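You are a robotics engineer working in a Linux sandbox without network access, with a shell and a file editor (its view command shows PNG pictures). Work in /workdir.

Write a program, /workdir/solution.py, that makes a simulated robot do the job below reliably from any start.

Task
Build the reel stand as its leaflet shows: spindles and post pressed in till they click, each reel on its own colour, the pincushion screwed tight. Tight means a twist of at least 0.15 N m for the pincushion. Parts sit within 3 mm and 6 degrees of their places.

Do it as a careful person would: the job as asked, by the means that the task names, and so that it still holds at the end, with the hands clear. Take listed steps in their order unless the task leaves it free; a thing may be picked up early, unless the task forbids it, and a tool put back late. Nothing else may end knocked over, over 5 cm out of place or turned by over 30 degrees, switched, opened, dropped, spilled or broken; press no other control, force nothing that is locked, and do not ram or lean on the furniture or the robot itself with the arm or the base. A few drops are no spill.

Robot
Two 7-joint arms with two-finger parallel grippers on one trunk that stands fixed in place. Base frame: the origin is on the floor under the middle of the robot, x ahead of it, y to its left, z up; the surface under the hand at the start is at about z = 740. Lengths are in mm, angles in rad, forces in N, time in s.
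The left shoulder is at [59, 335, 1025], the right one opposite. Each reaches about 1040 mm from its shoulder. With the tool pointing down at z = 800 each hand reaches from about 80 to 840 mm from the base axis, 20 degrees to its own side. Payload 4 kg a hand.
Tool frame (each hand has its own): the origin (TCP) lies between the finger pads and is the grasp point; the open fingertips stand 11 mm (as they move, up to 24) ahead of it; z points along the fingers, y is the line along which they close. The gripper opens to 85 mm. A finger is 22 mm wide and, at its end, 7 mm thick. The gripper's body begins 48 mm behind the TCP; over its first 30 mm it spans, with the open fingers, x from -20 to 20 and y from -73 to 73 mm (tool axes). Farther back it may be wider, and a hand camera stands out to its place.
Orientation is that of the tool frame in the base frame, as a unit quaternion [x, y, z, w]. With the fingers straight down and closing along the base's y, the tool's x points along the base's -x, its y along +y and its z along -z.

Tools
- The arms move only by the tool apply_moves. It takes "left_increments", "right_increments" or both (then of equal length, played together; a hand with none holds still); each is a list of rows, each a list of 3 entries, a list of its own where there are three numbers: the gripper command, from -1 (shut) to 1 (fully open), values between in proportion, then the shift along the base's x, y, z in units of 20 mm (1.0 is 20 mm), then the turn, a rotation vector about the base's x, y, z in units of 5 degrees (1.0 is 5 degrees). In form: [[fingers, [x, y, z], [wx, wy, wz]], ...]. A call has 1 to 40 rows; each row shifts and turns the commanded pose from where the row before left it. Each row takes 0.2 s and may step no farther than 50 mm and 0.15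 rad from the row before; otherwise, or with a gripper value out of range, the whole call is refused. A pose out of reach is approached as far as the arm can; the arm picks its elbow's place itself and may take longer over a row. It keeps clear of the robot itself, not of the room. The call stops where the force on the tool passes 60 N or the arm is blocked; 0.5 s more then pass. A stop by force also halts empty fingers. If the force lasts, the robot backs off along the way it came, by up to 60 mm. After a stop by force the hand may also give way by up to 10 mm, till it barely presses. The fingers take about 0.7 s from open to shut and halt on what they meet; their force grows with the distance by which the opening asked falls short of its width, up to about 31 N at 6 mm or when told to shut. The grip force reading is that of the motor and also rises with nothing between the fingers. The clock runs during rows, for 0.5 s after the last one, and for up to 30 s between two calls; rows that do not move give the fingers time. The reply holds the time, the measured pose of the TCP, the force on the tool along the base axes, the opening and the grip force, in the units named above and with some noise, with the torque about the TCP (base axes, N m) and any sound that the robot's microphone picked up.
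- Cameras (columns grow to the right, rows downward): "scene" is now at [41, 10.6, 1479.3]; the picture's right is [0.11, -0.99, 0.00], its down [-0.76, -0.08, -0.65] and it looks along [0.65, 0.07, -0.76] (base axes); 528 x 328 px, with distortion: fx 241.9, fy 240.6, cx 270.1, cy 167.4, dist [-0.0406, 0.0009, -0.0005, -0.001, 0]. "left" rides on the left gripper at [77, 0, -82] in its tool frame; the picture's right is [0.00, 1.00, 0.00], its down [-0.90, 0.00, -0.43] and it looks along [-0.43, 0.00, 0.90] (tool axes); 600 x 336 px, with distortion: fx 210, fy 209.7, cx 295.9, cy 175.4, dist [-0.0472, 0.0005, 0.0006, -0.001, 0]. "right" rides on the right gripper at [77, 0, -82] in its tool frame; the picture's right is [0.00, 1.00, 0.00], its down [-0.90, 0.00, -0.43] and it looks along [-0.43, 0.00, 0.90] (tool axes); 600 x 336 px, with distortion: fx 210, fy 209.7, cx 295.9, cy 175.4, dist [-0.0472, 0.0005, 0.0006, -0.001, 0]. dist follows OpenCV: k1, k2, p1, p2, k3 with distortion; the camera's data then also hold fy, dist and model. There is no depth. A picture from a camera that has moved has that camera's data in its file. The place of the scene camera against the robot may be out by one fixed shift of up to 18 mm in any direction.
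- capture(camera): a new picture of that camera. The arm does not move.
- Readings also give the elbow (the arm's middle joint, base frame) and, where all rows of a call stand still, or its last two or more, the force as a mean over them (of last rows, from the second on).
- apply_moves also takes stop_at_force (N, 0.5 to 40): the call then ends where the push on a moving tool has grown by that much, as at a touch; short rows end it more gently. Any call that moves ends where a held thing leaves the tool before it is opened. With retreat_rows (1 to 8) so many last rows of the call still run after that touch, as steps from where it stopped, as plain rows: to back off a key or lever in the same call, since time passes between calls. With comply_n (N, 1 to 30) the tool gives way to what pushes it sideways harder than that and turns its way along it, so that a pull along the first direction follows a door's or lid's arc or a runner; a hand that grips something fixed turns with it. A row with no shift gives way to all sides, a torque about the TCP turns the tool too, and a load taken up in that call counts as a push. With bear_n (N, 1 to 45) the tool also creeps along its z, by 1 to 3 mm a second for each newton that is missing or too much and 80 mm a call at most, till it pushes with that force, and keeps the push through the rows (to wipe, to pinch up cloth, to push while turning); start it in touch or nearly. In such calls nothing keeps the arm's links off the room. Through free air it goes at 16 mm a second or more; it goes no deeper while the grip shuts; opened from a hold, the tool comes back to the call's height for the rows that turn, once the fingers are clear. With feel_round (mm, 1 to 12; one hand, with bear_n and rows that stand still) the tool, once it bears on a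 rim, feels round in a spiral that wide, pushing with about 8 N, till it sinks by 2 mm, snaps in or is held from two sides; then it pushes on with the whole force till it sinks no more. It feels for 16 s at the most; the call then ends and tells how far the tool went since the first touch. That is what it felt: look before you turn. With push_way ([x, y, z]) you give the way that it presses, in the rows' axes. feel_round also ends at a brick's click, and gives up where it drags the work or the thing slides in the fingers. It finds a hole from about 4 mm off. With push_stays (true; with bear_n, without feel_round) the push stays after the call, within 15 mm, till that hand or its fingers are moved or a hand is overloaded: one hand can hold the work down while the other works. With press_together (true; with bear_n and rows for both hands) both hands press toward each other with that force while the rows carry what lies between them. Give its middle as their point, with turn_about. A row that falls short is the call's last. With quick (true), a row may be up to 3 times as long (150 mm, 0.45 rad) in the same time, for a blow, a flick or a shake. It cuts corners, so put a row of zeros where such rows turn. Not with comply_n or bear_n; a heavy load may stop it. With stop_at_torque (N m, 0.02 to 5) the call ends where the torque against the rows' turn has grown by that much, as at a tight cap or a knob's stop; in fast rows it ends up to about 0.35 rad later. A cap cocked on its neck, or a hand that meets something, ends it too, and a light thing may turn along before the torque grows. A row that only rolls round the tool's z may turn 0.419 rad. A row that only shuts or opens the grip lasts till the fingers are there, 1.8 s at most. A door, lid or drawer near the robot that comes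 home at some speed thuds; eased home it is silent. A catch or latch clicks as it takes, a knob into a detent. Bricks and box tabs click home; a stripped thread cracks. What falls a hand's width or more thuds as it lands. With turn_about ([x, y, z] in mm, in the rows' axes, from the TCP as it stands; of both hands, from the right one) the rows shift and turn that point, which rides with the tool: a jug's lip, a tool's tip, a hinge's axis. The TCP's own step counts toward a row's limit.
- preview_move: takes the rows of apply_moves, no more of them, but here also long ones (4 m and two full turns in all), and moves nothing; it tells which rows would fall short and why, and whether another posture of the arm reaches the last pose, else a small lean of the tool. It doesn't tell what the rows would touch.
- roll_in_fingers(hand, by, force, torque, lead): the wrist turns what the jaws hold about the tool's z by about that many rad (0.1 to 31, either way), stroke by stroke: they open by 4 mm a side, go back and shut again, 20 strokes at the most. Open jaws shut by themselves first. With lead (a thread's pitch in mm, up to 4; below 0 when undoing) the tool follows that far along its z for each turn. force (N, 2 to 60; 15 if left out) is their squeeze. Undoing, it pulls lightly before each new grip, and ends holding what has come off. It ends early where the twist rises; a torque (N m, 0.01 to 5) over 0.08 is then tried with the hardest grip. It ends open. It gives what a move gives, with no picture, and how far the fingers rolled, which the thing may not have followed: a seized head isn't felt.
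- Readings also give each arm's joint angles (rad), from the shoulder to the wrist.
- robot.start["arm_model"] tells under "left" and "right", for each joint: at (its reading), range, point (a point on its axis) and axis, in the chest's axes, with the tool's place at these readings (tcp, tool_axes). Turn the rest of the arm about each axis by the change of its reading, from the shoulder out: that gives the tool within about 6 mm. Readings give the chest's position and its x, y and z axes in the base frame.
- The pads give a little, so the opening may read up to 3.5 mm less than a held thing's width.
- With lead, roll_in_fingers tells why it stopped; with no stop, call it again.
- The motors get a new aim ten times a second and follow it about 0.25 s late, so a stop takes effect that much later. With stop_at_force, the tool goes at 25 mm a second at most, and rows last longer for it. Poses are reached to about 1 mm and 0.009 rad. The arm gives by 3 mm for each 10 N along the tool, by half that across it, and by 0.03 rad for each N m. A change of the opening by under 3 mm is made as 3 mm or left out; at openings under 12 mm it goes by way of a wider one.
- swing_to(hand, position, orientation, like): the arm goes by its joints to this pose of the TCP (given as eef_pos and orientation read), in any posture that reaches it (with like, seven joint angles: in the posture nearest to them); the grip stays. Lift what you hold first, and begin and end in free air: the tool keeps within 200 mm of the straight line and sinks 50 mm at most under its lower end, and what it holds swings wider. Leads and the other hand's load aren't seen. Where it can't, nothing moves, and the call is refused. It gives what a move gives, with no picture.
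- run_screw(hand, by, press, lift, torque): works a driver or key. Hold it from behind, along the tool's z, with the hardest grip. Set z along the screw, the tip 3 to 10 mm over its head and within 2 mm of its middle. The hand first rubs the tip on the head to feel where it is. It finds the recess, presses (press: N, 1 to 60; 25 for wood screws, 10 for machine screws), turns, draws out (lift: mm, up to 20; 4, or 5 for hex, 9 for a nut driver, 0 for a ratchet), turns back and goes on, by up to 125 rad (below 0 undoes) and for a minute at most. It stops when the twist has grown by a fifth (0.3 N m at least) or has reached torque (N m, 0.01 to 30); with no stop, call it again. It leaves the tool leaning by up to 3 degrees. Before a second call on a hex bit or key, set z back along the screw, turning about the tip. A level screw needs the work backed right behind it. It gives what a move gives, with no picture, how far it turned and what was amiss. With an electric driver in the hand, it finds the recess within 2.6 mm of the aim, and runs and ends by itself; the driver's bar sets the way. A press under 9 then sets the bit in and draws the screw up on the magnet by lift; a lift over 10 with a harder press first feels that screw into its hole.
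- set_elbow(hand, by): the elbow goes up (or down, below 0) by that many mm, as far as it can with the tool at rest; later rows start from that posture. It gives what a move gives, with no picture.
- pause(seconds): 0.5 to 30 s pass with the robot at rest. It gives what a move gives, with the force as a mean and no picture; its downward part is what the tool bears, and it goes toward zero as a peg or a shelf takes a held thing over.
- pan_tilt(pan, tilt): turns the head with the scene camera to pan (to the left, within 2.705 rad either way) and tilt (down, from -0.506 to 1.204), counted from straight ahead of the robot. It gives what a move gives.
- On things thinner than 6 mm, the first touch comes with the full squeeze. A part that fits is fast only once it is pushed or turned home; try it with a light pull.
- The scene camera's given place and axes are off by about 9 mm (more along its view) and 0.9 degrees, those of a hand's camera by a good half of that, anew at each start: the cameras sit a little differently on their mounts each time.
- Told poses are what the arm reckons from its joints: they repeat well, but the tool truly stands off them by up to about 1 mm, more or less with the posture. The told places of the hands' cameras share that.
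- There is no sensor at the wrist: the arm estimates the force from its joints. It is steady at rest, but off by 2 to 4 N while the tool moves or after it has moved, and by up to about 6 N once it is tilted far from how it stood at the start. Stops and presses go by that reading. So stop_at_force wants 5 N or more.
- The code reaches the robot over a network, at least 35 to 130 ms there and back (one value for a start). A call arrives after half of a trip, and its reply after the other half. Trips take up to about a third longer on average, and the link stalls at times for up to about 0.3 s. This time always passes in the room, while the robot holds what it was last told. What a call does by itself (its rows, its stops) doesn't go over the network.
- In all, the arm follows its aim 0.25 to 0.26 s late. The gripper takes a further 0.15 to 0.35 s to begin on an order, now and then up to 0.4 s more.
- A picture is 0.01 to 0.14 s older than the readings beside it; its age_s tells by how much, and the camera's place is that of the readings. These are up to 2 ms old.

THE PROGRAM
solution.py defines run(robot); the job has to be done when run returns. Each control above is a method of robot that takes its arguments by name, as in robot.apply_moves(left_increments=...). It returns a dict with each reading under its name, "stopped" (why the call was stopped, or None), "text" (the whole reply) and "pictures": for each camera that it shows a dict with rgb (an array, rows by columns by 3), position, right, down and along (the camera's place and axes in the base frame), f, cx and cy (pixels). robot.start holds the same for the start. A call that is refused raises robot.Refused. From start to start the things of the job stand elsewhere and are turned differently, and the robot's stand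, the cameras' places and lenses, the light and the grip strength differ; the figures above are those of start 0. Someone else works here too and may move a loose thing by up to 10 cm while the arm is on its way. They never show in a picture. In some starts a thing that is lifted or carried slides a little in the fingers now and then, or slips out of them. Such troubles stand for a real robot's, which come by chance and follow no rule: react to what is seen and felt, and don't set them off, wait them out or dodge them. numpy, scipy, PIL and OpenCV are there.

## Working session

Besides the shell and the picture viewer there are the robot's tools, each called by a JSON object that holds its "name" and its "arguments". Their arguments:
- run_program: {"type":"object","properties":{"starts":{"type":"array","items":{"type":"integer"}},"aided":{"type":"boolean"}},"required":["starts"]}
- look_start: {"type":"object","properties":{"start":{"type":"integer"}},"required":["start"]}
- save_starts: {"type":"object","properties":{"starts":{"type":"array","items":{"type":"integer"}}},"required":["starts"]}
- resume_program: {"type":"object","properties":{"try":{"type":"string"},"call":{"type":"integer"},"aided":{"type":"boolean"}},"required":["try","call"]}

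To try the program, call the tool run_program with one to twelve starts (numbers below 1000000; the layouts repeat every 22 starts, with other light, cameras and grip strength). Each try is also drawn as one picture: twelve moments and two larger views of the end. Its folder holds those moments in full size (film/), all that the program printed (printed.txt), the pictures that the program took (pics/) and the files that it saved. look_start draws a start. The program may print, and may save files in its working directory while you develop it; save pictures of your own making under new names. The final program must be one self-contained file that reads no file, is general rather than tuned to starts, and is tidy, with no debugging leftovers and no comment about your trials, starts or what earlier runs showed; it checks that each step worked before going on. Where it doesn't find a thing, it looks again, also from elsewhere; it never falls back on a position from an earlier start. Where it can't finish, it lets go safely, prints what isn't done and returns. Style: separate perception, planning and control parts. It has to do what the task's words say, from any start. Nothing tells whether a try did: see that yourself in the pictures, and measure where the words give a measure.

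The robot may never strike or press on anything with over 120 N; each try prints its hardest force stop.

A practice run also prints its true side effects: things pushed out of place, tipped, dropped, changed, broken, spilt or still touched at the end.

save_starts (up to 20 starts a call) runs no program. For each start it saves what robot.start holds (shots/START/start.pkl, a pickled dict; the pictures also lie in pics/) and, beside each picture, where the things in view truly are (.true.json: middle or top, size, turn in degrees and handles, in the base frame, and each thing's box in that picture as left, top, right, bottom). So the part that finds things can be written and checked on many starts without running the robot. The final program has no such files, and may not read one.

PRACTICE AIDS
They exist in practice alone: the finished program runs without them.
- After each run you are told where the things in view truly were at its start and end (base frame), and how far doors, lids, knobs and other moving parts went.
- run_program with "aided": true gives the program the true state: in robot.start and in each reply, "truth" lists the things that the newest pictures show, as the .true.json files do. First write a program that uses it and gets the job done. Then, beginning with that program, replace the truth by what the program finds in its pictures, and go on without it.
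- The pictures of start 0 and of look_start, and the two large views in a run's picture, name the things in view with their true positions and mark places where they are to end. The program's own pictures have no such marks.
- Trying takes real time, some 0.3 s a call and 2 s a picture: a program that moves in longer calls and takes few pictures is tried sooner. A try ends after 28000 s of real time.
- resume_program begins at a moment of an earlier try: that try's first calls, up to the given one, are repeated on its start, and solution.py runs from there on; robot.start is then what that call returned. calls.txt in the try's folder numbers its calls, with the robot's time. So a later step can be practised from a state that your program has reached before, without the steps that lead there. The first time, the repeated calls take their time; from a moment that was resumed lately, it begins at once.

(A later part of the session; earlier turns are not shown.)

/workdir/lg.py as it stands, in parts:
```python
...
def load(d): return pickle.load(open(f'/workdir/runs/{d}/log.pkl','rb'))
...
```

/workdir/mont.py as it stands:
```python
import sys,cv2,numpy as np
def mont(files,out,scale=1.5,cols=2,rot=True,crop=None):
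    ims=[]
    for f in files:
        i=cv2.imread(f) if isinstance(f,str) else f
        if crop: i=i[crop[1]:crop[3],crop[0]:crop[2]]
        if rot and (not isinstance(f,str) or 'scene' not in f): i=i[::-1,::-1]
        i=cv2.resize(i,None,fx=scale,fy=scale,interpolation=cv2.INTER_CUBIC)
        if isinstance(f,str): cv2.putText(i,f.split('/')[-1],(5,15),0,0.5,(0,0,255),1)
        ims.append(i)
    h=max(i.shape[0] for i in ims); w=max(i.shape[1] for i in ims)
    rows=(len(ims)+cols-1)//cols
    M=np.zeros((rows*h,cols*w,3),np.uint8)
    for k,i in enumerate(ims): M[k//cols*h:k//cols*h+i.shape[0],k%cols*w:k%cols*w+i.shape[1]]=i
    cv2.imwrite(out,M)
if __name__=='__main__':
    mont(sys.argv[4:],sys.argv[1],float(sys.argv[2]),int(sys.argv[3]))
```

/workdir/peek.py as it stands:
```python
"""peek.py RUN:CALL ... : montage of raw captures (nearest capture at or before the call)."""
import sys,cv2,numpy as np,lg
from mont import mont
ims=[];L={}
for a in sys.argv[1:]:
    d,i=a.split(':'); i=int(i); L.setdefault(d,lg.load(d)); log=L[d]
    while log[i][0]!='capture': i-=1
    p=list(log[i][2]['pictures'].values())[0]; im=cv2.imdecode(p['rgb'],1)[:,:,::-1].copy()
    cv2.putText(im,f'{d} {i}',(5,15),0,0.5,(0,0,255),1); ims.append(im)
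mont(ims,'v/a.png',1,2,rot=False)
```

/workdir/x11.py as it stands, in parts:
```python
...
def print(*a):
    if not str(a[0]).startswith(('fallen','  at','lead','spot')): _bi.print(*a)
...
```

{"name": "run_program", "arguments": {"starts": [23,24,26,27,29,31,32,34]}}

```text
start 23: the program ran to its end; ended at 876 s after 483 calls; force stops 0; side effects: none; picture: runs/049_start23/film.png
truly, at the start (base frame, mm): reel stand base middle [700.0, 0.0, 758.0], turned -90.0 degrees; red cotton reel middle [659.0, 289.0, 763.0], turned 42.0 degrees; orange cotton reel middle [757.0, 171.0, 763.0], turned 98.0 degrees; yellow cotton reel middle [572.0, 290.0, 763.0], turned -67.0 degrees; green cotton reel middle [556.0, 76.0, 763.0], turned -171.0 degrees; blue cotton reel middle [727.0, 267.0, 763.0], turned -147.0 degrees; purple cotton reel middle [589.0, 212.0, 763.0], turned -155.0 degrees; bobbin disc middle [618.0, -287.0, 752.0], turned 83.0 degrees; bobbin middle [692.0, -382.0, 746.0], turned 41.0 degrees; bobbin middle [659.0, -168.0, 746.0], turned 75.0 degrees; bobbin middle [763.0, -205.0, 746.0], turned -56.0 degrees; bobbin middle [552.0, -134.0, 746.0], turned 122.0 degrees; spindle middle [595.0, 391.0, 783.0], turned -88.0 degrees; spindle middle [635.0, 392.0, 783.0], turned -88.0 degrees; spindle middle [675.0, 393.0, 783.0], turned -88.0 degrees; spindle middle [715.0, 394.0, 783.0], turned -88.0 degrees
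truly, at the end (base frame, mm): reel stand base middle [705.0, -1.0, 758.0], turned -91.0 degrees; red cotton reel middle [659.0, 290.0, 763.0], turned 42.0 degrees; orange cotton reel middle [759.0, 172.0, 763.0], turned 96.0 degrees; yellow cotton reel middle [653.0, 339.0, 763.0], turned -72.0 degrees; green cotton reel middle [556.0, 76.0, 763.0], turned -171.0 degrees; blue cotton reel middle [656.0, 172.0, 763.0], turned -158.0 degrees; purple cotton reel middle [589.0, 212.0, 763.0], turned -155.0 degrees; bobbin disc middle [618.0, -287.0, 752.0], turned 83.0 degrees; bobbin middle [692.0, -382.0, 746.0], turned 41.0 degrees; bobbin middle [659.0, -168.0, 746.0], turned 75.0 degrees; bobbin middle [763.0, -205.0, 746.0], turned -56.0 degrees; bobbin middle [552.0, -134.0, 746.0], turned 122.0 degrees; spindle middle [704.0, -79.0, 786.0], turned -165.0 degrees; spindle middle [773.0, 36.0, 786.0], turned 86.0 degrees; spindle middle [772.0, -42.0, 786.0], turned -137.0 degrees; spindle middle [637.0, -39.0, 786.0], turned 167.0 degrees
Looking again: STAGED spindle 42
68 inspect spindle [714. 221. 744.] 0.91
68 make room reel [728. 267. 763.]
84 set down reel (0, 0) -0.3
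86 right spindle [714. 221. 744.] left 8.1 lean 0 8 to [768. 305. 744.] 90
101 set down spindle (0, 0) -0.4
104 right spindle [733. 319. 744.] left 3.3 lean -15 8 to [595. 391. 746.] 0
123 set down spindle (0, 0) 0.6
Looking again: the spindle has left the fingers
169 inspect spindle [738.  40. 765.] 0.88
169 right spindle [738.  40. 765.] left 10.2 lean -35 8 to [599. 173. 744.] 90
182 set down spindle (0, 0) -1.2
184 right spindle [583. 139. 744.] left 2.0 lean -15 8 to [635. 393. 746.] 0
202 set down spindle (0, 0) -0.6
221 spindle 0.99 [-1.8  0.4 -6.9]
223 gauged -0.3
225 spindle 0.99 [-1.6  0.5 -6. ]
245 pressed on spindle True
Looking again: STAGED spindle 257
285 inspect spindle [653. 257. 744.] 0.96
285 right spindle [653. 257. 744.] left 2.4 lean -15 8 to [595. 391. 746.] 0
305 set down spindle (0, 0) 3.0
Looking again: STAGED spindle 364
390 inspect spindle [644. 147. 744.] 0.91
390 right spindle [644. 147. 744.] left 0.1 lean -15 8 to [635. 393. 746.] 0
409 set down spindle (0, 0) 2.1
429 spindle 0.89 [-1.5  0.3 -5. ]
431 gauged -0.4
433 spindle 0.96 [-1.7  0.5 -5. ]

start 24: the program ran to its end; ended at 795 s after 426 calls; force stops 0; side effects: none; picture: runs/049_start24/film.png
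truly, at the start (base frame, mm): reel stand base middle [704.0, -73.0, 758.0], turned 94.0 degrees; red cotton reel middle [755.0, 160.0, 763.0], turned -174.0 degrees; orange cotton reel middle [586.0, 85.0, 763.0], turned -59.0 degrees; yellow cotton reel middle [686.0, 125.0, 763.0], turned -143.0 degrees; green cotton reel middle [549.0, -13.0, 763.0], turned 75.0 degrees; blue cotton reel middle [582.0, 163.0, 763.0], turned -117.0 degrees; purple cotton reel middle [793.0, 78.0, 763.0], turned 3.0 degrees; bobbin disc middle [592.0, -278.0, 752.0], turned -97.0 degrees; bobbin middle [562.0, -388.0, 746.0], turned 145.0 degrees; bobbin middle [736.0, -247.0, 746.0], turned -102.0 degrees; bobbin middle [787.0, -391.0, 746.0], turned 44.0 degrees; bobbin middle [808.0, -266.0, 746.0], turned -175.0 degrees; spindle middle [557.0, 278.0, 783.0], turned -97.0 degrees; spindle middle [596.0, 272.0, 783.0], turned -97.0 degrees; spindle middle [636.0, 267.0, 783.0], turned -97.0 degrees; spindle middle [676.0, 262.0, 783.0], turned -97.0 degrees
truly, at the end (base frame, mm): reel stand base middle [704.0, -73.0, 758.0], turned 95.0 degrees; red cotton reel middle [755.0, 160.0, 763.0], turned -174.0 degrees; orange cotton reel middle [586.0, 85.0, 763.0], turned -59.0 degrees; yellow cotton reel middle [686.0, 125.0, 763.0], turned -143.0 degrees; green cotton reel middle [549.0, -13.0, 763.0], turned 75.0 degrees; blue cotton reel middle [582.0, 163.0, 763.0], turned -117.0 degrees; purple cotton reel middle [793.0, 78.0, 763.0], turned 3.0 degrees; bobbin disc middle [592.0, -278.0, 752.0], turned -97.0 degrees; bobbin middle [562.0, -388.0, 746.0], turned 145.0 degrees; bobbin middle [736.0, -247.0, 746.0], turned -102.0 degrees; bobbin middle [787.0, -391.0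, 746.0], turned 44.0 degrees; bobbin middle [808.0, -266.0, 746.0], turned -175.0 degrees; spindle middle [768.0, -28.0, 786.0], turned -125.0 degrees; spindle middle [774.0, -106.0, 786.0], turned -123.0 degrees; spindle middle [698.0, 5.0, 786.0], turned 121.0 degrees; spindle middle [710.0, -150.0, 786.0], turned -127.0 degrees
Looking again: STAGED spindle 37
61 inspect spindle [745. -42. 767.] 0.79
61 right spindle [745. -42. 767.] left 0.9 lean -24 8 to [556. 278. 746.] 0
82 set down spindle (0, 0) 1.1
108 set down spindle (0, 0) -0.1
110 right spindle [745. -41. 767.] left 10.5 lean -20 8 to [670. 229. 744.] 90
128 set down spindle (0, 0) 1.2
130 right spindle [658. 193. 744.] left 0.7 lean -15 8 to [556. 278. 746.] 0
150 set down spindle (0, 0) 0.7
Looking again: STAGED spindle 205
228 inspect spindle [ 790. -190.  744.] 0.84
228 make room post [ 801. -219.  804.]
243 set down post (0, 0) -0.1
245 right spindle [ 790. -190.  744.] right 2.2 lean -24 8 to [636. 269. 746.] 0
266 set down spindle (0, 0) -0.6
Looking again: STAGED spindle 325
353 inspect spindle [ 567. -116.  744.] 0.6
353 right spindle [ 567. -116.  744.] right 2.1 lean -24 8 to [715. 257. 746.] 0
375 set down spindle (0, 0) -1.0

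start 26: the program ran to its end; ended at 395 s after 210 calls; force stops 0; side effects: none; picture: runs/049_start26/film.png
truly, at the start (base frame, mm): reel stand base middle [728.0, -97.0, 758.0], turned -90.0 degrees; red cotton reel middle [558.0, 4.0, 763.0], turned -119.0 degrees; orange cotton reel middle [574.0, 67.0, 763.0], turned 3.0 degrees; yellow cotton reel middle [634.0, 68.0, 763.0], turned 64.0 degrees; green cotton reel middle [745.0, 118.0, 763.0], turned -32.0 degrees; blue cotton reel middle [775.0, 181.0, 763.0], turned 94.0 degrees; purple cotton reel middle [554.0, -71.0, 763.0], turned -54.0 degrees; bobbin disc middle [681.0, -303.0, 752.0], turned -173.0 degrees; bobbin middle [581.0, -274.0, 746.0], turned -113.0 degrees; bobbin middle [585.0, -449.0, 746.0], turned -4.0 degrees; bobbin middle [535.0, -261.0, 746.0], turned -54.0 degrees; bobbin middle [815.0, -397.0, 746.0], turned 151.0 degrees; spindle middle [585.0, 264.0, 783.0], turned -81.0 degrees; spindle middle [624.0, 271.0, 783.0], turned -81.0 degrees; spindle middle [663.0, 277.0, 783.0], turned -81.0 degrees; spindle middle [703.0, 284.0, 783.0], turned -81.0 degrees
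truly, at the end (base frame, mm): reel stand base middle [728.0, -98.0, 758.0], turned -90.0 degrees; red cotton reel middle [558.0, 4.0, 763.0], turned -119.0 degrees; orange cotton reel middle [574.0, 67.0, 763.0], turned 3.0 degrees; yellow cotton reel middle [634.0, 68.0, 763.0], turned 64.0 degrees; green cotton reel middle [745.0, 118.0, 763.0], turned -32.0 degrees; blue cotton reel middle [775.0, 181.0, 763.0], turned 94.0 degrees; purple cotton reel middle [554.0, -71.0, 763.0], turned -54.0 degrees; bobbin disc middle [681.0, -303.0, 752.0], turned -173.0 degrees; bobbin middle [581.0, -274.0, 746.0], turned -113.0 degrees; bobbin middle [585.0, -449.0, 746.0], turned -4.0 degrees; bobbin middle [535.0, -261.0, 746.0], turned -54.0 degrees; bobbin middle [815.0, -397.0, 746.0], turned 151.0 degrees; spindle middle [585.0, 265.0, 783.0], turned -13.0 degrees; spindle middle [796.0, -136.0, 787.0], turned -135.0 degrees; spindle middle [663.0, 278.0, 783.0], turned -81.0 degrees; spindle middle [703.0, 284.0, 783.0], turned -81.0 degrees
Looking again: STAGED spindle 40
67 inspect spindle [626.  13. 744.] 0.93
67 right spindle [626.  13. 744.] left 0.8 lean -15 8 to [585. 265. 746.] 0
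87 set down spindle (0, 0) 1.9
Looking again: 42 is not a number from 0.5 to 40
Looking again: 42 is not a number from 0.5 to 40
Looking again: 42 is not a number from 0.5 to 40
Looking again: 42 is not a number from 0.5 to 40
Stopped: the spindle couldn't be fitted. Not done: 6 x spindle, 6 x reel, 1 x post, 1 x disc, 4 x bobbin, 1 x cushion

start 27: the program ran to its end; ended at 681 s after 365 calls; force stops 0; side effects: none; picture: runs/049_start27/film.png
truly, at the start (base frame, mm): reel stand base middle [719.0, 14.0, 758.0], turned -83.0 degrees; red cotton reel middle [799.0, 191.0, 763.0], turned -80.0 degrees; orange cotton reel middle [601.0, 186.0, 763.0], turned 78.0 degrees; yellow cotton reel middle [672.0, 413.0, 763.0], turned -45.0 degrees; green cotton reel middle [555.0, -25.0, 763.0], turned -15.0 degrees; blue cotton reel middle [600.0, 411.0, 763.0], turned 20.0 degrees; purple cotton reel middle [716.0, 247.0, 763.0], turned 149.0 degrees; bobbin disc middle [660.0, -200.0, 752.0], turned -117.0 degrees; bobbin middle [645.0, -305.0, 746.0], turned 32.0 degrees; bobbin middle [549.0, -332.0, 746.0], turned 81.0 degrees; bobbin middle [663.0, -355.0, 746.0], turned 103.0 degrees; bobbin middle [712.0, -314.0, 746.0], turned -144.0 degrees; spindle middle [595.0, 350.0, 783.0], turned -90.0 degrees; spindle middle [635.0, 350.0, 783.0], turned -90.0 degrees; spindle middle [675.0, 350.0, 783.0], turned -90.0 degrees; spindle middle [715.0, 350.0, 783.0], turned -90.0 degrees
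truly, at the end (base frame, mm): reel stand base middle [721.0, 12.0, 758.0], turned -84.0 degrees; red cotton reel middle [800.0, 192.0, 763.0], turned -81.0 degrees; orange cotton reel middle [601.0, 186.0, 763.0], turned 78.0 degrees; yellow cotton reel middle [672.0, 413.0, 763.0], turned -45.0 degrees; green cotton reel middle [555.0, -25.0, 763.0], turned -15.0 degrees; blue cotton reel middle [600.0, 411.0, 763.0], turned 20.0 degrees; purple cotton reel middle [716.0, 247.0, 763.0], turned 149.0 degrees; bobbin disc middle [660.0, -200.0, 752.0], turned -117.0 degrees; bobbin middle [645.0, -305.0, 746.0], turned 32.0 degrees; bobbin middle [549.0, -332.0, 746.0], turned 81.0 degrees; bobbin middle [663.0, -355.0, 746.0], turned 103.0 degrees; bobbin middle [712.0, -314.0, 746.0], turned -144.0 degrees; spindle middle [784.0, 58.0, 786.0], turned 156.0 degrees; spindle middle [792.0, -20.0, 786.0], turned -118.0 degrees; spindle middle [713.0, 90.0, 786.0], turned 67.0 degrees; spindle middle [729.0, -65.0, 786.0], turned -122.0 degrees
Looking again: STAGED spindle 37
66 inspect spindle [799. 163. 744.] 0.84
66 right spindle [799. 163. 744.] left 14.1 lean -30 75.0 to [605. 267. 744.] 90
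79 set down spindle (0, 0) 0.7
81 right spindle [568. 259. 744.] left 0.5 lean -24 8 to [594. 350. 746.] 0
101 set down spindle (0, 0) 3.2
Looking again: STAGED spindle 162
188 inspect spindle [688. -20. 765.] 0.88
188 right spindle [688. -20. 765.] right 3.0 lean -24 8 to [594. 351. 746.] 0
208 set down spindle (0, 0) 3.7
Looking again: STAGED spindle 272
297 inspect spindle [601. 129. 744.] 0.81
297 right spindle [601. 129. 744.] left 0.1 lean -15 8 to [634. 351. 746.] 0
317 set down spindle (0, 0) 1.8

start 29: the program ran to its end; ended at 704 s after 393 calls; force stops 0; side effects: none; picture: runs/049_start29/film.png
truly, at the start (base frame, mm): reel stand base middle [704.0, -12.0, 758.0], turned -91.0 degrees; red cotton reel middle [646.0, 138.0, 763.0], turned -85.0 degrees; orange cotton reel middle [799.0, 275.0, 763.0], turned -157.0 degrees; yellow cotton reel middle [563.0, 125.0, 763.0], turned 89.0 degrees; green cotton reel middle [658.0, 281.0, 763.0], turned 21.0 degrees; blue cotton reel middle [626.0, 208.0, 763.0], turned 10.0 degrees; purple cotton reel middle [777.0, 179.0, 763.0], turned 37.0 degrees; bobbin disc middle [606.0, -230.0, 752.0], turned -114.0 degrees; bobbin middle [814.0, -370.0, 746.0], turned -97.0 degrees; bobbin middle [564.0, 43.0, 746.0], turned -126.0 degrees; bobbin middle [729.0, -309.0, 746.0], turned -153.0 degrees; bobbin middle [643.0, -391.0, 746.0], turned 46.0 degrees; spindle middle [572.0, 368.0, 783.0], turned -91.0 degrees; spindle middle [612.0, 368.0, 783.0], turned -91.0 degrees; spindle middle [652.0, 367.0, 783.0], turned -91.0 degrees; spindle middle [692.0, 367.0, 783.0], turned -91.0 degrees
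truly, at the end (base frame, mm): reel stand base middle [704.0, -13.0, 758.0], turned -91.0 degrees; red cotton reel middle [569.0, 274.0, 763.0], turned -82.0 degrees; orange cotton reel middle [799.0, 275.0, 763.0], turned -157.0 degrees; yellow cotton reel middle [563.0, 125.0, 763.0], turned 89.0 degrees; green cotton reel middle [658.0, 281.0, 763.0], turned 21.0 degrees; blue cotton reel middle [626.0, 208.0, 763.0], turned 10.0 degrees; purple cotton reel middle [777.0, 179.0, 763.0], turned 37.0 degrees; bobbin disc middle [606.0, -230.0, 752.0], turned -114.0 degrees; bobbin middle [814.0, -370.0, 746.0], turned -97.0 degrees; bobbin middle [564.0, 43.0, 746.0], turned -126.0 degrees; bobbin middle [729.0, -309.0, 746.0], turned -153.0 degrees; bobbin middle [643.0, -391.0, 746.0], turned 46.0 degrees; spindle middle [772.0, -52.0, 786.0], turned -153.0 degrees; spindle middle [772.0, 26.0, 786.0], turned -118.0 degrees; spindle middle [704.0, -91.0, 786.0], turned -103.0 degrees; spindle middle [705.0, 65.0, 786.0], turned -117.0 degrees
Looking again: STAGED spindle 35
64 inspect spindle [757.  34. 767.] 0.83
64 right spindle [757.  34. 767.] left 10.2 lean -35 8 to [576. 311. 744.] 90
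78 set down spindle (0, 0) 1.0
80 right spindle [568. 274. 744.] left 0.7 lean -15 8 to [572. 369. 746.] 0
100 set down spindle (0, 0) 2.1
Looking again: STAGED spindle 157
184 inspect spindle [684. 133. 744.] 0.92
184 right spindle [684. 133. 744.] left 14.5 lean 0 8 to [602. 257. 744.] 90
198 set down spindle (0, 0) -0.0
200 right spindle [568. 274. 744.] left 0.1 lean -15 8 to [612. 368. 746.] 0
217 set down spindle (0, 0) 1.0
Looking again: STAGED spindle 277
305 inspect spindle [672. 130. 744.] 0.94
305 make room reel [642. 132. 763.]
321 set down reel (0, 0) -0.2
323 right spindle [672. 130. 744.] left 1.0 lean -15 8 to [612. 368. 746.] 0
344 set down spindle (0, 0) -1.7

start 31: the program ran to its end; ended at 668 s after 358 calls; force stops 0; side effects: none; picture: runs/049_start31/film.png
truly, at the start (base frame, mm): reel stand base middle [694.0, 39.0, 758.0], turned 175.0 degrees; red cotton reel middle [610.0, 202.0, 763.0], turned -173.0 degrees; orange cotton reel middle [570.0, 411.0, 763.0], turned -29.0 degrees; yellow cotton reel middle [608.0, 268.0, 763.0], turned -124.0 degrees; green cotton reel middle [732.0, 434.0, 763.0], turned -151.0 degrees; blue cotton reel middle [660.0, 408.0, 763.0], turned -169.0 degrees; purple cotton reel middle [740.0, 241.0, 763.0], turned -19.0 degrees; bobbin disc middle [597.0, -234.0, 752.0], turned -165.0 degrees; bobbin middle [517.0, -18.0, 746.0], turned 59.0 degrees; bobbin middle [702.0, -286.0, 746.0], turned 104.0 degrees; bobbin middle [648.0, -134.0, 746.0], turned -100.0 degrees; bobbin middle [718.0, -351.0, 746.0], turned 80.0 degrees; spindle middle [604.0, 340.0, 783.0], turned -91.0 degrees; spindle middle [644.0, 339.0, 783.0], turned -91.0 degrees; spindle middle [684.0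, 338.0, 783.0], turned -91.0 degrees; spindle middle [724.0, 337.0, 783.0], turned -91.0 degrees
truly, at the end (base frame, mm): reel stand base middle [695.0, 39.0, 758.0], turned 175.0 degrees; red cotton reel middle [607.0, 203.0, 763.0], turned -173.0 degrees; orange cotton reel middle [570.0, 411.0, 763.0], turned -29.0 degrees; yellow cotton reel middle [608.0, 268.0, 763.0], turned -124.0 degrees; green cotton reel middle [732.0, 434.0, 763.0], turned -151.0 degrees; blue cotton reel middle [660.0, 408.0, 763.0], turned -169.0 degrees; purple cotton reel middle [740.0, 241.0, 763.0], turned -19.0 degrees; bobbin disc middle [597.0, -234.0, 752.0], turned -165.0 degrees; bobbin middle [517.0, -18.0, 746.0], turned 59.0 degrees; bobbin middle [702.0, -286.0, 746.0], turned 104.0 degrees; bobbin middle [648.0, -134.0, 746.0], turned -100.0 degrees; bobbin middle [718.0, -351.0, 746.0], turned 80.0 degrees; spindle middle [739.0, 103.0, 786.0], turned -86.0 degrees; spindle middle [773.0, 33.0, 786.0], turned -115.0 degrees; spindle middle [662.0, 109.0, 786.0], turned 6.0 degrees; spindle middle [729.0, -32.0, 786.0], turned -120.0 degrees
Looking again: STAGED spindle 37
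64 inspect spindle [767.  21. 767.] 0.89
64 right spindle [767.  21. 767.] left 10.2 lean -35 8 to [558. 106. 744.] 90
76 set down spindle (0, 0) 1.5
78 right spindle [568. 142. 744.] left 0.3 lean -24 8 to [604. 340. 746.] 0
100 set down spindle (0, 0) 1.9
Looking again: STAGED spindle 162
190 inspect spindle [623. 180. 744.] 0.87
190 right spindle [623. 180. 744.] left 0.1 lean -15 8 to [644. 339. 746.] 0
210 set down spindle (0, 0) 2.2
Looking again: STAGED spindle 266
293 inspect spindle [672.  -7. 767.] 0.66
293 right spindle [672.  -7. 767.] right 2.9 lean -15 8 to [764. 336. 746.] 0
312 set down spindle (0, 0) 5.4

start 32: the program ran to its end; ended at 805 s after 397 calls; force stops 0; side effects: rs spindle on the floor; picture: runs/049_start32/film.png
truly, at the start (base frame, mm): reel stand base middle [638.0, -46.0, 758.0], turned -86.0 degrees; red cotton reel middle [568.0, 412.0, 763.0], turned -68.0 degrees; orange cotton reel middle [539.0, 296.0, 763.0], turned -13.0 degrees; yellow cotton reel middle [778.0, 262.0, 763.0], turned -109.0 degrees; green cotton reel middle [709.0, 124.0, 763.0], turned -78.0 degrees; blue cotton reel middle [592.0, 117.0, 763.0], turned 175.0 degrees; purple cotton reel middle [776.0, 112.0, 763.0], turned -101.0 degrees; bobbin disc middle [622.0, -287.0, 752.0], turned 178.0 degrees; bobbin middle [777.0, -396.0, 746.0], turned 56.0 degrees; bobbin middle [716.0, -353.0, 746.0], turned 151.0 degrees; bobbin middle [639.0, -370.0, 746.0], turned 59.0 degrees; bobbin middle [710.0, -249.0, 746.0], turned -97.0 degrees; spindle middle [601.0, 346.0, 783.0], turned -91.0 degrees; spindle middle [641.0, 345.0, 783.0], turned -91.0 degrees; spindle middle [681.0, 344.0, 783.0], turned -91.0 degrees; spindle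 middle [721.0, 343.0, 783.0], turned -91.0 degrees
truly, at the end (base frame, mm): reel stand base middle [639.0, -45.0, 758.0], turned -86.0 degrees; red cotton reel middle [568.0, 412.0, 763.0], turned -68.0 degrees; orange cotton reel middle [539.0, 296.0, 763.0], turned -13.0 degrees; yellow cotton reel middle [778.0, 262.0, 763.0], turned -109.0 degrees; green cotton reel middle [709.0, 124.0, 763.0], turned -78.0 degrees; blue cotton reel middle [592.0, 117.0, 763.0], turned 175.0 degrees; purple cotton reel middle [776.0, 112.0, 763.0], turned -101.0 degrees; bobbin disc middle [622.0, -287.0, 752.0], turned 178.0 degrees; bobbin middle [777.0, -396.0, 746.0], turned 56.0 degrees; bobbin middle [716.0, -353.0, 746.0], turned 151.0 degrees; bobbin middle [639.0, -370.0, 746.0], turned 59.0 degrees; bobbin middle [710.0, -249.0, 746.0], turned -97.0 degrees; spindle middle [703.0, -2.0, 786.0], turned -73.0 degrees; spindle middle [709.0, -79.0, 786.0], turned -125.0 degrees; spindle middle [633.0, 33.0, 786.0], turned -60.0 degrees; spindle middle [644.0, -123.0, 786.0], turned -131.0 degrees
Looking again: STAGED spindle 38
67 inspect spindle [653. 121. 744.] 0.94
67 right spindle [653. 121. 744.] left 2.8 lean -15 8 to [602. 347. 746.] 0
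88 set down spindle (0, 0) 2.8
Looking again: STAGED spindle 146
172 inspect spindle [654. 102. 744.] 0.87
172 right spindle [654. 102. 744.] left 0.4 lean -15 8 to [641. 347. 746.] 0
191 set down spindle (0, 0) -2.2
Looking again: STAGED spindle 246
Looking again: the spindle isn't where it was
Looking again: the spindle isn't where it was
Looking again: the spindle isn't where it was
Looking again: the spindle isn't where it was
Looking again: the spindle isn't where it was
Stopped: the spindle couldn't be fitted. Not done: 1 x spindle, 6 x reel, 1 x post, 1 x disc, 4 x bobbin, 1 x cushion

start 34: the program ran to its end; ended at 735 s after 390 calls; force stops 0; side effects: none; picture: runs/049_start34/film.png
truly, at the start (base frame, mm): reel stand base middle [713.0, -68.0, 758.0], turned -95.0 degrees; red cotton reel middle [637.0, 88.0, 763.0], turned -99.0 degrees; orange cotton reel middle [559.0, 4.0, 763.0], turned 135.0 degrees; yellow cotton reel middle [763.0, 370.0, 763.0], turned 58.0 degrees; green cotton reel middle [622.0, 236.0, 763.0], turned 60.0 degrees; blue cotton reel middle [593.0, 169.0, 763.0], turned -29.0 degrees; purple cotton reel middle [738.0, 115.0, 763.0], turned -14.0 degrees; bobbin disc middle [679.0, -274.0, 752.0], turned -22.0 degrees; bobbin middle [550.0, -266.0, 746.0], turned 107.0 degrees; bobbin middle [683.0, -417.0, 746.0], turned 122.0 degrees; bobbin middle [816.0, -327.0, 746.0], turned -160.0 degrees; bobbin middle [569.0, -351.0, 746.0], turned -55.0 degrees; spindle middle [595.0, 300.0, 783.0], turned -90.0 degrees; spindle middle [635.0, 300.0, 783.0], turned -90.0 degrees; spindle middle [675.0, 300.0, 783.0], turned -90.0 degrees; spindle middle [715.0, 300.0, 783.0], turned -90.0 degrees
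truly, at the end (base frame, mm): reel stand base middle [714.0, -68.0, 758.0], turned -95.0 degrees; red cotton reel middle [637.0, 88.0, 763.0], turned -99.0 degrees; orange cotton reel middle [559.0, 4.0, 763.0], turned 135.0 degrees; yellow cotton reel middle [763.0, 370.0, 763.0], turned 58.0 degrees; green cotton reel middle [622.0, 236.0, 763.0], turned 60.0 degrees; blue cotton reel middle [593.0, 169.0, 763.0], turned -29.0 degrees; purple cotton reel middle [719.0, 211.0, 763.0], turned -7.0 degrees; bobbin disc middle [679.0, -274.0, 752.0], turned -22.0 degrees; bobbin middle [550.0, -266.0, 746.0], turned 107.0 degrees; bobbin middle [683.0, -417.0, 746.0], turned 122.0 degrees; bobbin middle [816.0, -327.0, 746.0], turned -160.0 degrees; bobbin middle [569.0, -351.0, 746.0], turned -55.0 degrees; spindle middle [777.0, -113.0, 786.0], turned -81.0 degrees; spindle middle [784.0, -35.0, 786.0], turned -114.0 degrees; spindle middle [707.0, -146.0, 786.0], turned 23.0 degrees; spindle middle [720.0, 10.0, 786.0], turned -113.0 degrees
Looking again: STAGED spindle 36
66 inspect spindle [720.  74. 744.] 0.9
66 make room reel [738. 116. 763.]
81 set down reel (0, 0) 0.1
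83 right spindle [720.  74. 744.] left 10.1 lean -20 8 to [665. 114. 744.] 90
101 set down spindle (0, 0) 0.2
103 right spindle [673. 151. 744.] left 0.7 lean -15 8 to [595. 301. 746.] 0
125 set down spindle (0, 0) 0.5
Looking again: STAGED spindle 184
211 inspect spindle [697. 123. 744.] 0.88
211 right spindle [697. 123. 744.] right 5.3 lean -52 8 to [595. 301. 746.] 0
229 set down spindle (0, 0) -0.6
Looking again: STAGED spindle 294
320 inspect spindle [640. -55. 765.] 0.81
320 right spindle [640. -55. 765.] right 2.6 lean -24 8 to [595. 302. 746.] 0
342 set down spindle (0, 0) 1.6
```

```bash
cd /workdir && python lg.py 049_start26 96 150 | cut -c1-230
```

```text
96 t200 l 3  p582.5,266.2,864.0 y-7 F1.0,-1.5,0.1 w25.6   _build>take>seize>travel>rise>move>_dropping
97 t202 l 3  p621.4,269.9,863.3 y13 F-0.1,-1.2,1.5 w25.6   _build>take>seize>travel>move>_dropping
98 t202 l 1  p620.8,271.5,860.8 y13 F0.3,-0.7,1.3 w25.6   _build>take>seize>travel>move>_dropping
99 capture left _build>take>seize>confirm>look
100 t203 l 1  p621.6,271.2,862.0 y14 F0.8,-0.5,1.0 w25.6   _build>take>seize>move>_dropping
101 t206 l 13 [6.0] p621.8,271.7,798.1 y14 F-0.1,-1.9,2.2 w25.6   _build>take>seize>feel_to>_dropping
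102 capture left _build>take>seize>confirm>look
103 t207 l 1  p620.1,269.5,798.6 y14 F1.4,-2.0,1.1 w25.6   _build>take>seize>move>_dropping
104 t208 l 1  p620.5,270.8,797.5 y14 F2.2,-3.0,1.8 w25.6   _build>take>seize>move>_dropping
105 t209 l 1  p620.6,270.5,797.7 y14 F2.3,-2.4,0.4 w7.9   _build>take>seize>grip>set_opening>_dropping
106 t211 l 3  p621.1,271.4,823.6 y14 F1.8,-1.3,0.0 w7.9   _build>take>rise>move>_dropping
107 t212 l 3  p620.5,271.1,896.9 y14 F-0.1,-1.2,-0.3 w7.9   _build>put>insert>start_on_seat>aim>travel>rise>move>_dropping
108 t215 l 11  p778.9,-125.8,897.7 y-33 F-0.3,0.0,-0.5 w7.9   _build>put>insert>start_on_seat>aim>travel>move>_dropping
109 t216 l 3  p779.8,-124.9,841.7 y-33 F-1.2,-2.1,2.0 w7.9   _build>put>insert>start_on_seat>aim>travel>move>_dropping
110 capture left _build>put>insert>start_on_seat>aim>look
111 t218 l 5 [6.0] p792.9,-133.5,824.6 y-32 F-0.5,-0.5,-1.3 w7.9   _build>put>insert>start_on_seat>approach>feel_to>_dropping
112 t220 l 1  p794.0,-133.8,822.6 y-32 F0.0,-1.7,1.3 w7.9   _build>put>insert>start_on_seat>approach>move>_dropping
113 t223 l 15 [6.0] p794.0,-133.8,801.1 y-32 F0.1,-1.1,2.2 w7.9   _build>put>insert>start_on_seat>feel_to>_dropping
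114 t226 l 9 [18] p794.6,-134.0,800.3 y-32 F-6.5,3.7,15.9 w7.6   _build>put>insert>feel_down>feel_to>_dropping
115 t226 l 1  p794.6,-134.0,800.5 y-32 F0.4,-0.1,2.1 w7.6   _build>put>insert>feel_down>feel_to>ease>_dropping
116 t230 l 14 [30] p796.9,-135.7,797.6 y-32 F-7.1,5.1,24.0 w7.6   _build>put>insert>feel_down>feel_to>_dropping
117 t231 l 1  p796.2,-135.2,797.5 y-32 F-0.5,-1.3,2.9 w7.6   _build>put>insert>feel_down>feel_to>ease>_dropping
118 t232 l 1  p796.8,-136.0,797.1 y-32 F-0.1,-1.0,0.5 w26.5   _build>put>release>set_opening>_dropping
119 t234 l 6  p796.8,-135.2,884.8 y-32 F0.0,-1.1,0.1 w26.5   _build>put>rise>move>_dropping
120 capture left _build>put>sits>look
121 t235 l 1  p797.1,-135.4,885.3 y-32 F-1.5,-1.8,0.3 w0.0   _build>press_on_top>set_opening>_dropping
122 t236 l 2  p788.1,-132.0,864.6 y-33 F0.9,-1.2,1.6 w0.0   _build>press_on_top>move>_dropping
123 t241 l 24 [28] p792.1,-134.1,844.0 y-32 F-5.2,0.4,20.9 w0.0   _build>press_on_top>feel_to>_dropping
124 t242 l 1  p791.3,-133.6,847.1 y-32 F-3.7,0.9,2.3 w0.0   _build>press_on_top>feel_to>ease>_dropping
125 apply_moves REFUSED 42 is not a number from 0.5 to 40 _build>press_on_top>feel_to>_dropping
126 t244 l 3  p791.7,-134.8,928.5 y-32 F0.3,-0.6,0.7 w0.0   _build>look_again>sweep_views>rise>move>_dropping
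127 t248 l 13  p550.2,290.1,984.9 y0 F0.9,-1.6,0.4 w84.8   _build>look_again>sweep_views>look_from>travel>move>_dropping
128 capture left _build>look_again>sweep_views>look_from>look
129 t250 l 3  p649.9,260.3,984.9 y-0 F1.2,-1.5,0.9 w84.8   _build>look_again>sweep_views>look_from>travel>move>_dropping
130 capture left _build>look_again>sweep_views>look_from>look
131 t252 l 5  p580.7,101.2,983.2 y-15 F0.2,-2.1,1.0 w84.8   _build>look_again>sweep_views>look_from>travel>move>_dropping
132 t253 l 1  p579.4,99.7,986.0 y-15 F-0.6,-2.0,1.3 w84.8   _build>look_again>sweep_views>look_from>travel>move>_dropping
133 capture left _build>look_again>sweep_views>look_from>look
134 t256 l 9  p540.1,438.1,990.0 y-0 F0.0,-2.1,-0.1 w84.8   _build>look_again>use>park>travel>move>_dropping
135 t257 l 1  p539.4,440.3,989.7 y-0 F0.0,-1.8,0.3 w84.8   _build>look_again>use>park>travel>move>_dropping
136 t258 r 2  p549.9,-409.9,984.8 y-0 F0.2,-3.3,0.5 w85.1   _build>look_again>sweep_views>look_from>travel>move>_dropping
137 capture right _build>look_again>sweep_views>look_from>look
138 t260 r 3  p649.3,-380.9,985.4 y-0 F-2.3,-1.6,-0.3 w85.1   _build>look_again>sweep_views>look_from>travel>move>_dropping
139 t261 r 1  p650.8,-379.0,985.5 y-0 F-0.9,-2.1,0.5 w85.1   _build>look_again>sweep_views>look_from>travel>move>_dropping
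140 capture right _build>look_again>sweep_views>look_from>look
141 t263 r 5  p579.3,-220.3,984.8 y15 F0.8,-1.7,2.1 w85.1   _build>look_again>sweep_views>look_from>travel>move>_dropping
142 capture right _build>look_again>sweep_views>look_from>look
143 t274 r 6  p540.1,-440.6,990.1 y-0 F-2.3,-0.4,0.8 w85.1   _build>use>park>travel>move>_dropping
144 t276 l 1  p539.6,440.1,989.7 y-0 F-1.0,-1.5,-1.2 w0.0   _build>press_on_top>set_opening>_dropping
145 t280 l 16  p756.5,-109.5,881.3 y-32 F-0.6,-1.0,1.2 w0.0   _build>press_on_top>look_from>travel>move>_dropping
146 t282 l 1  p755.1,-110.5,877.0 y-33 F-0.6,-0.7,0.9 w0.0   _build>press_on_top>look_from>travel>move>_dropping
147 capture left _build>press_on_top>look_from>look
148 t283 l 3  p788.1,-131.5,866.6 y-33 F-0.7,-0.5,0.4 w0.0   _build>press_on_top>move>_dropping
149 t289 l 25 [28] p792.3,-134.3,843.8 y-32 F-3.5,1.6,21.3 w0.0   _build>press_on_top>feel_to>_dropping
```

```bash
cd /workdir && cat lg.py; cat rec.py; python lg.py 049_start26 149 210 'press_on|heard|snap' | cut -c1-200 | head -50; grep -l "pressed on" runs/*/printed.txt | wc -l; grep -h "pressed on" runs/*/printed.txt | awk '{print $4,$5}' | sort | uniq -c
```

```text
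import pickle,sys,numpy as np,re
np.set_printoptions(suppress=True,precision=1,linewidth=200)
from scipy.spatial.transform import Rotation
def load(d): return pickle.load(open(f'/workdir/runs/{d}/log.pkl','rb'))
def line(i,e):
    n,kw,r,w=e
    w=w.replace('>follow','').replace('fill>','')
    if 'refused' in r: return f"{i} {n} REFUSED {r['refused'][:200]} {w}"
    if n=='capture': return f"{i} capture {kw['camera']} {w}"
    side='left' if ('left_increments' in kw or kw.get('hand')=='left') else 'right'
    rows=kw.get(side+'_increments')
    opt={k:v for k,v in kw.items() if k.startswith('stop') or k in('bear_n','feel_round')}
    R=Rotation.from_quat(r[side+'_orientation']); z=R.apply([0,0,1]); x=R.apply([1,0,0])
    a=lambda k:','.join(f'{v:.1f}' for v in r[side+k])
    return f"{i} t{r['t']:.0f} {side[0]} {'' if rows else n}{len(rows) if rows else ''} {list(opt.values()) or ''} p{a('_eef_pos')} y{np.degrees(np.arctan2(x[1],x[0])):.0f} F{a('_ft_force')} w{r[side+'_gripper_width']} {'STOP' if r['stopped'] else ''} {r.get('heard','')} {w}"
if __name__=='__main__':
    L=load(sys.argv[1]); a,b=(int(x) for x in sys.argv[2:4]) if len(sys.argv)>3 else (1,len(L))
    pat=sys.argv[4] if len(sys.argv)>4 else ''
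    for i in range(a,min(b,len(L))):
        s=line(i,L[i])
        if re.search(pat,s): print(s)


# ---- development recorder ----
import pickle as _pk, traceback as _tb, sys as _sys
_run = run
class _Rec:
    def __init__(s, r):
        s._r = r; s.start = r.start; s.Refused = r.Refused; s.log = [('start', {}, dict(r.start), '')]
    def __getattr__(s, name):
        def call(**kw):
            where = '>'.join(f.name for f in _tb.extract_stack()[:-1] if f.name not in ('run', 'build', '<module>') and 'solution' in f.filename)
            try: rep = getattr(s._r, name)(**kw)
            except s.Refused as e:
                s.log.append((name, kw, {'refused': str(e)}, where)); raise
            s.log.append((name, kw, dict(rep), where)); return rep
        return call
def run(robot):
    r = _Rec(robot)
    try: _run(r)
    except Exception: print("\n".join(l[:150] for l in _tb.format_exc().splitlines()[-7:]))
    finally:
        for e in r.log:
            if 'pictures' in e[2]:
                e[2]['pictures'] = {c: {**p, 'rgb': cv2.imencode('.png', np.ascontiguousarray(p['rgb']))[1]} for c, p in e[2]['pictures'].items()}
        _pk.dump(r.log, open('log.pkl', 'wb'))
149 t289 l 25 [28] p792.3,-134.3,843.8 y-32 F-3.5,1.6,21.3 w0.0   _build>press_on_top>feel_to>_dropping
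150 t290 l 1  p791.4,-134.0,846.1 y-32 F-5.3,1.2,4.3 w0.0   _build>press_on_top>feel_to>ease>_dropping
151 apply_moves REFUSED 42 is not a number from 0.5 to 40 _build>press_on_top>feel_to>_dropping
174 t328 l 1  p539.4,440.9,989.2 y0 F-0.4,-0.8,0.8 w0.0   _build>press_on_top>set_opening>_dropping
175 t331 l 16  p755.6,-110.7,877.3 y-33 F-1.3,-1.5,0.4 w0.0   _build>press_on_top>look_from>travel>move>_dropping
176 capture left _build>press_on_top>look_from>look
177 t333 l 3  p788.4,-131.2,863.9 y-32 F-0.6,0.1,-0.6 w0.0   _build>press_on_top>move>_dropping
178 t338 l 24 [28] p793.4,-134.6,843.6 y-33 F-4.4,2.6,22.4 w0.0   _build>press_on_top>feel_to>_dropping
179 t339 l 1  p791.8,-133.8,844.8 y-33 F-4.7,2.4,2.8 w0.0   _build>press_on_top>feel_to>ease>_dropping
180 apply_moves REFUSED 42 is not a number from 0.5 to 40 _build>press_on_top>feel_to>_dropping
201 t378 l 1  p540.2,438.9,990.3 y-0 F0.1,-0.9,-0.2 w0.0   _build>press_on_top>set_opening>_dropping
202 t382 l 16  p755.8,-109.7,877.9 y-32 F-0.9,0.4,0.0 w0.0   _build>press_on_top>look_from>travel>move>_dropping
203 capture left _build>press_on_top>look_from>look
204 t383 l 3  p788.0,-130.7,864.9 y-33 F-1.9,-0.3,0.6 w0.0   _build>press_on_top>move>_dropping
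205 t388 l 24 [28] p792.9,-133.8,843.4 y-33 F-4.1,0.6,20.6 w0.0   _build>press_on_top>feel_to>_dropping
206 t389 l 1  p791.6,-133.5,845.3 y-33 F-3.4,2.2,3.5 w0.0   _build>press_on_top>feel_to>ease>_dropping
207 apply_moves REFUSED 42 is not a number from 0.5 to 40 _build>press_on_top>feel_to>_dropping
20
     17 post True
      1 spindle False
      4 spindle True
```

```bash
cd /workdir && cat > t57.py <<'EOF'
import lg,glob,os,collections,numpy as np
C=collections.Counter(); rows=[]
for d in sorted(glob.glob('runs/04*')+glob.glob('runs/039*')):
    if not os.path.exists(d+'/log.pkl'): continue
    L=lg.load(d[5:]); out=[]
    for i,(n,kw,r,w) in enumerate(L[1:],1):
        if 'snap' in str(r.get('heard','')) :
            out.append(f"{kw.get('stop_at_force','-')}{'P' if 'press_on' in w else ''}")
            C[out[-1]]+=1
    if any(o[:2] not in('18',) for o in out[:6]): print(d[5:],' '.join(out))
print(C)
EOF
python t57.py; grep -l "spindle False" runs/*/printed.txt
```

```text
039_start33 30 18 18 18 18 18 22
039_start35 18 30 18 18 18 18 22
039_start37 30 18 18 18 18 18 22
039_start38 30 18 18 18 18 18 28P
039_start39 18 18 18 18 30 18 22
039_start41 30 30 18 30 18 18 28P
039_start43 30 18 18 18 18 18 28P
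039_start44 18 30 18 18 18 18 28P
040_start1155 30 30 18 18 18 18 28P
040_start246 30 18 18 18 18 18 22
040_start448 18 18 30 18 18 18 22
040_start650 30 18 18 18 18 18 22
040_start852 30 18 18 18 18 18 22
042_start2200 18 30 18 18 18 18 22
042_start2202 30 18 30 30 18 18 28P
042_start2211 30 18 30 18 18 30 22
044_start3310 30 30 18 18 18 18 28P
044_start3313 18 18 18 30 18 18 22
044_start3315 30 18 30 18 18 18 22
045_start3317 18 18 18 30 18 18 22
045_start3320 30 18 18 18 18 18 28P
045_start4400 18 18 18 30 18
045_start4401 18 18 18 18 30
045_start4402 30 30 18 18 18 18 22
046_start4401 30
047_start4401 30 18
048_start23 18 18 18 18 18 30
048_start26 18 18 30 30 -
048_start33 30 30 18 18 30 18
048_start34 18 30 18 18 18 18
049_start23 28P 18 18 18 18 18
049_start29 18 30 18 18 18 18
049_start31 18 30 18 18 18 18
049_start32 18 18 18 18 30
049_start34 18 30 18 30 18 18
Counter({'18': 362, '30': 48, '22': 39, '28P': 12, '-': 1})
runs/021_start7/printed.txt
```

```bash
cd /workdir && python lg.py 048_start26 1 600 'snap|click|\[30\]|\[28\]' | cut -c1-200; echo; python lg.py 049_start26 1 125 'snap|click|thud|grip|release' | cut -c1-200; python peek.py 049_start26:110 049_start26:120 049_start26:147 049_start26:102
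```

```text
104 t222 l 9 [18] p793.4,-134.2,799.3 y-32 F-7.9,4.1,15.3 w7.6  snap _build>put>insert>feel_down>feel_to>_dropping
126 t260 l 9 [18] p793.9,-57.6,800.3 y-28 F0.1,-0.9,1.5 w7.6 STOP snap _build>put>insert>feel_down>feel_to>_dropping
289 t586 l 14 [30] p727.9,-176.1,792.3 y-37 F-6.1,4.4,18.5 w7.6  snap _build>put>insert>feel_down>feel_to>_dropping
312 t625 l 14 [30] p726.4,-19.7,794.9 y-28 F-9.1,3.8,25.6 w7.6  snap _build>put>insert>feel_down>feel_to>_dropping
314 t627 l 1  p726.3,-19.4,796.3 y-28 F-0.4,-0.9,3.3 w25.6  snap _build>put>release>set_opening>_dropping

35 t67 l 1  p582.0,265.2,798.5 y-7 F-1.5,-0.9,1.7 w7.6   _build>take>seize>grip>set_opening>_dropping
38 t72 l 10  p760.8,-90.4,897.2 y-7 F1.7,-1.3,0.2 w13.7  thud _build>put>insert>start_on_seat>aim>travel>move>_dropping
40 t76 l 1  p760.8,-90.0,897.8 y-7 F0.9,-1.5,-0.3 w25.9   _build>let_go>release>set_opening>_dropping
78 t162 l 1  p615.9,3.5,766.7 y-139 F1.1,-0.5,0.0 w7.6   _build>stand_up>right>seize>grip>set_opening>_dropping
87 t183 l 1  p573.3,283.8,797.0 y-58 F1.6,0.0,1.5 w19.6   _build>stand_up>right>set_down>release>set_opening>_dropping
105 t209 l 1  p620.6,270.5,797.7 y14 F2.3,-2.4,0.4 w7.9   _build>take>seize>grip>set_opening>_dropping
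118 t232 l 1  p796.8,-136.0,797.1 y-32 F-0.1,-1.0,0.5 w26.5   _build>put>release>set_opening>_dropping
```

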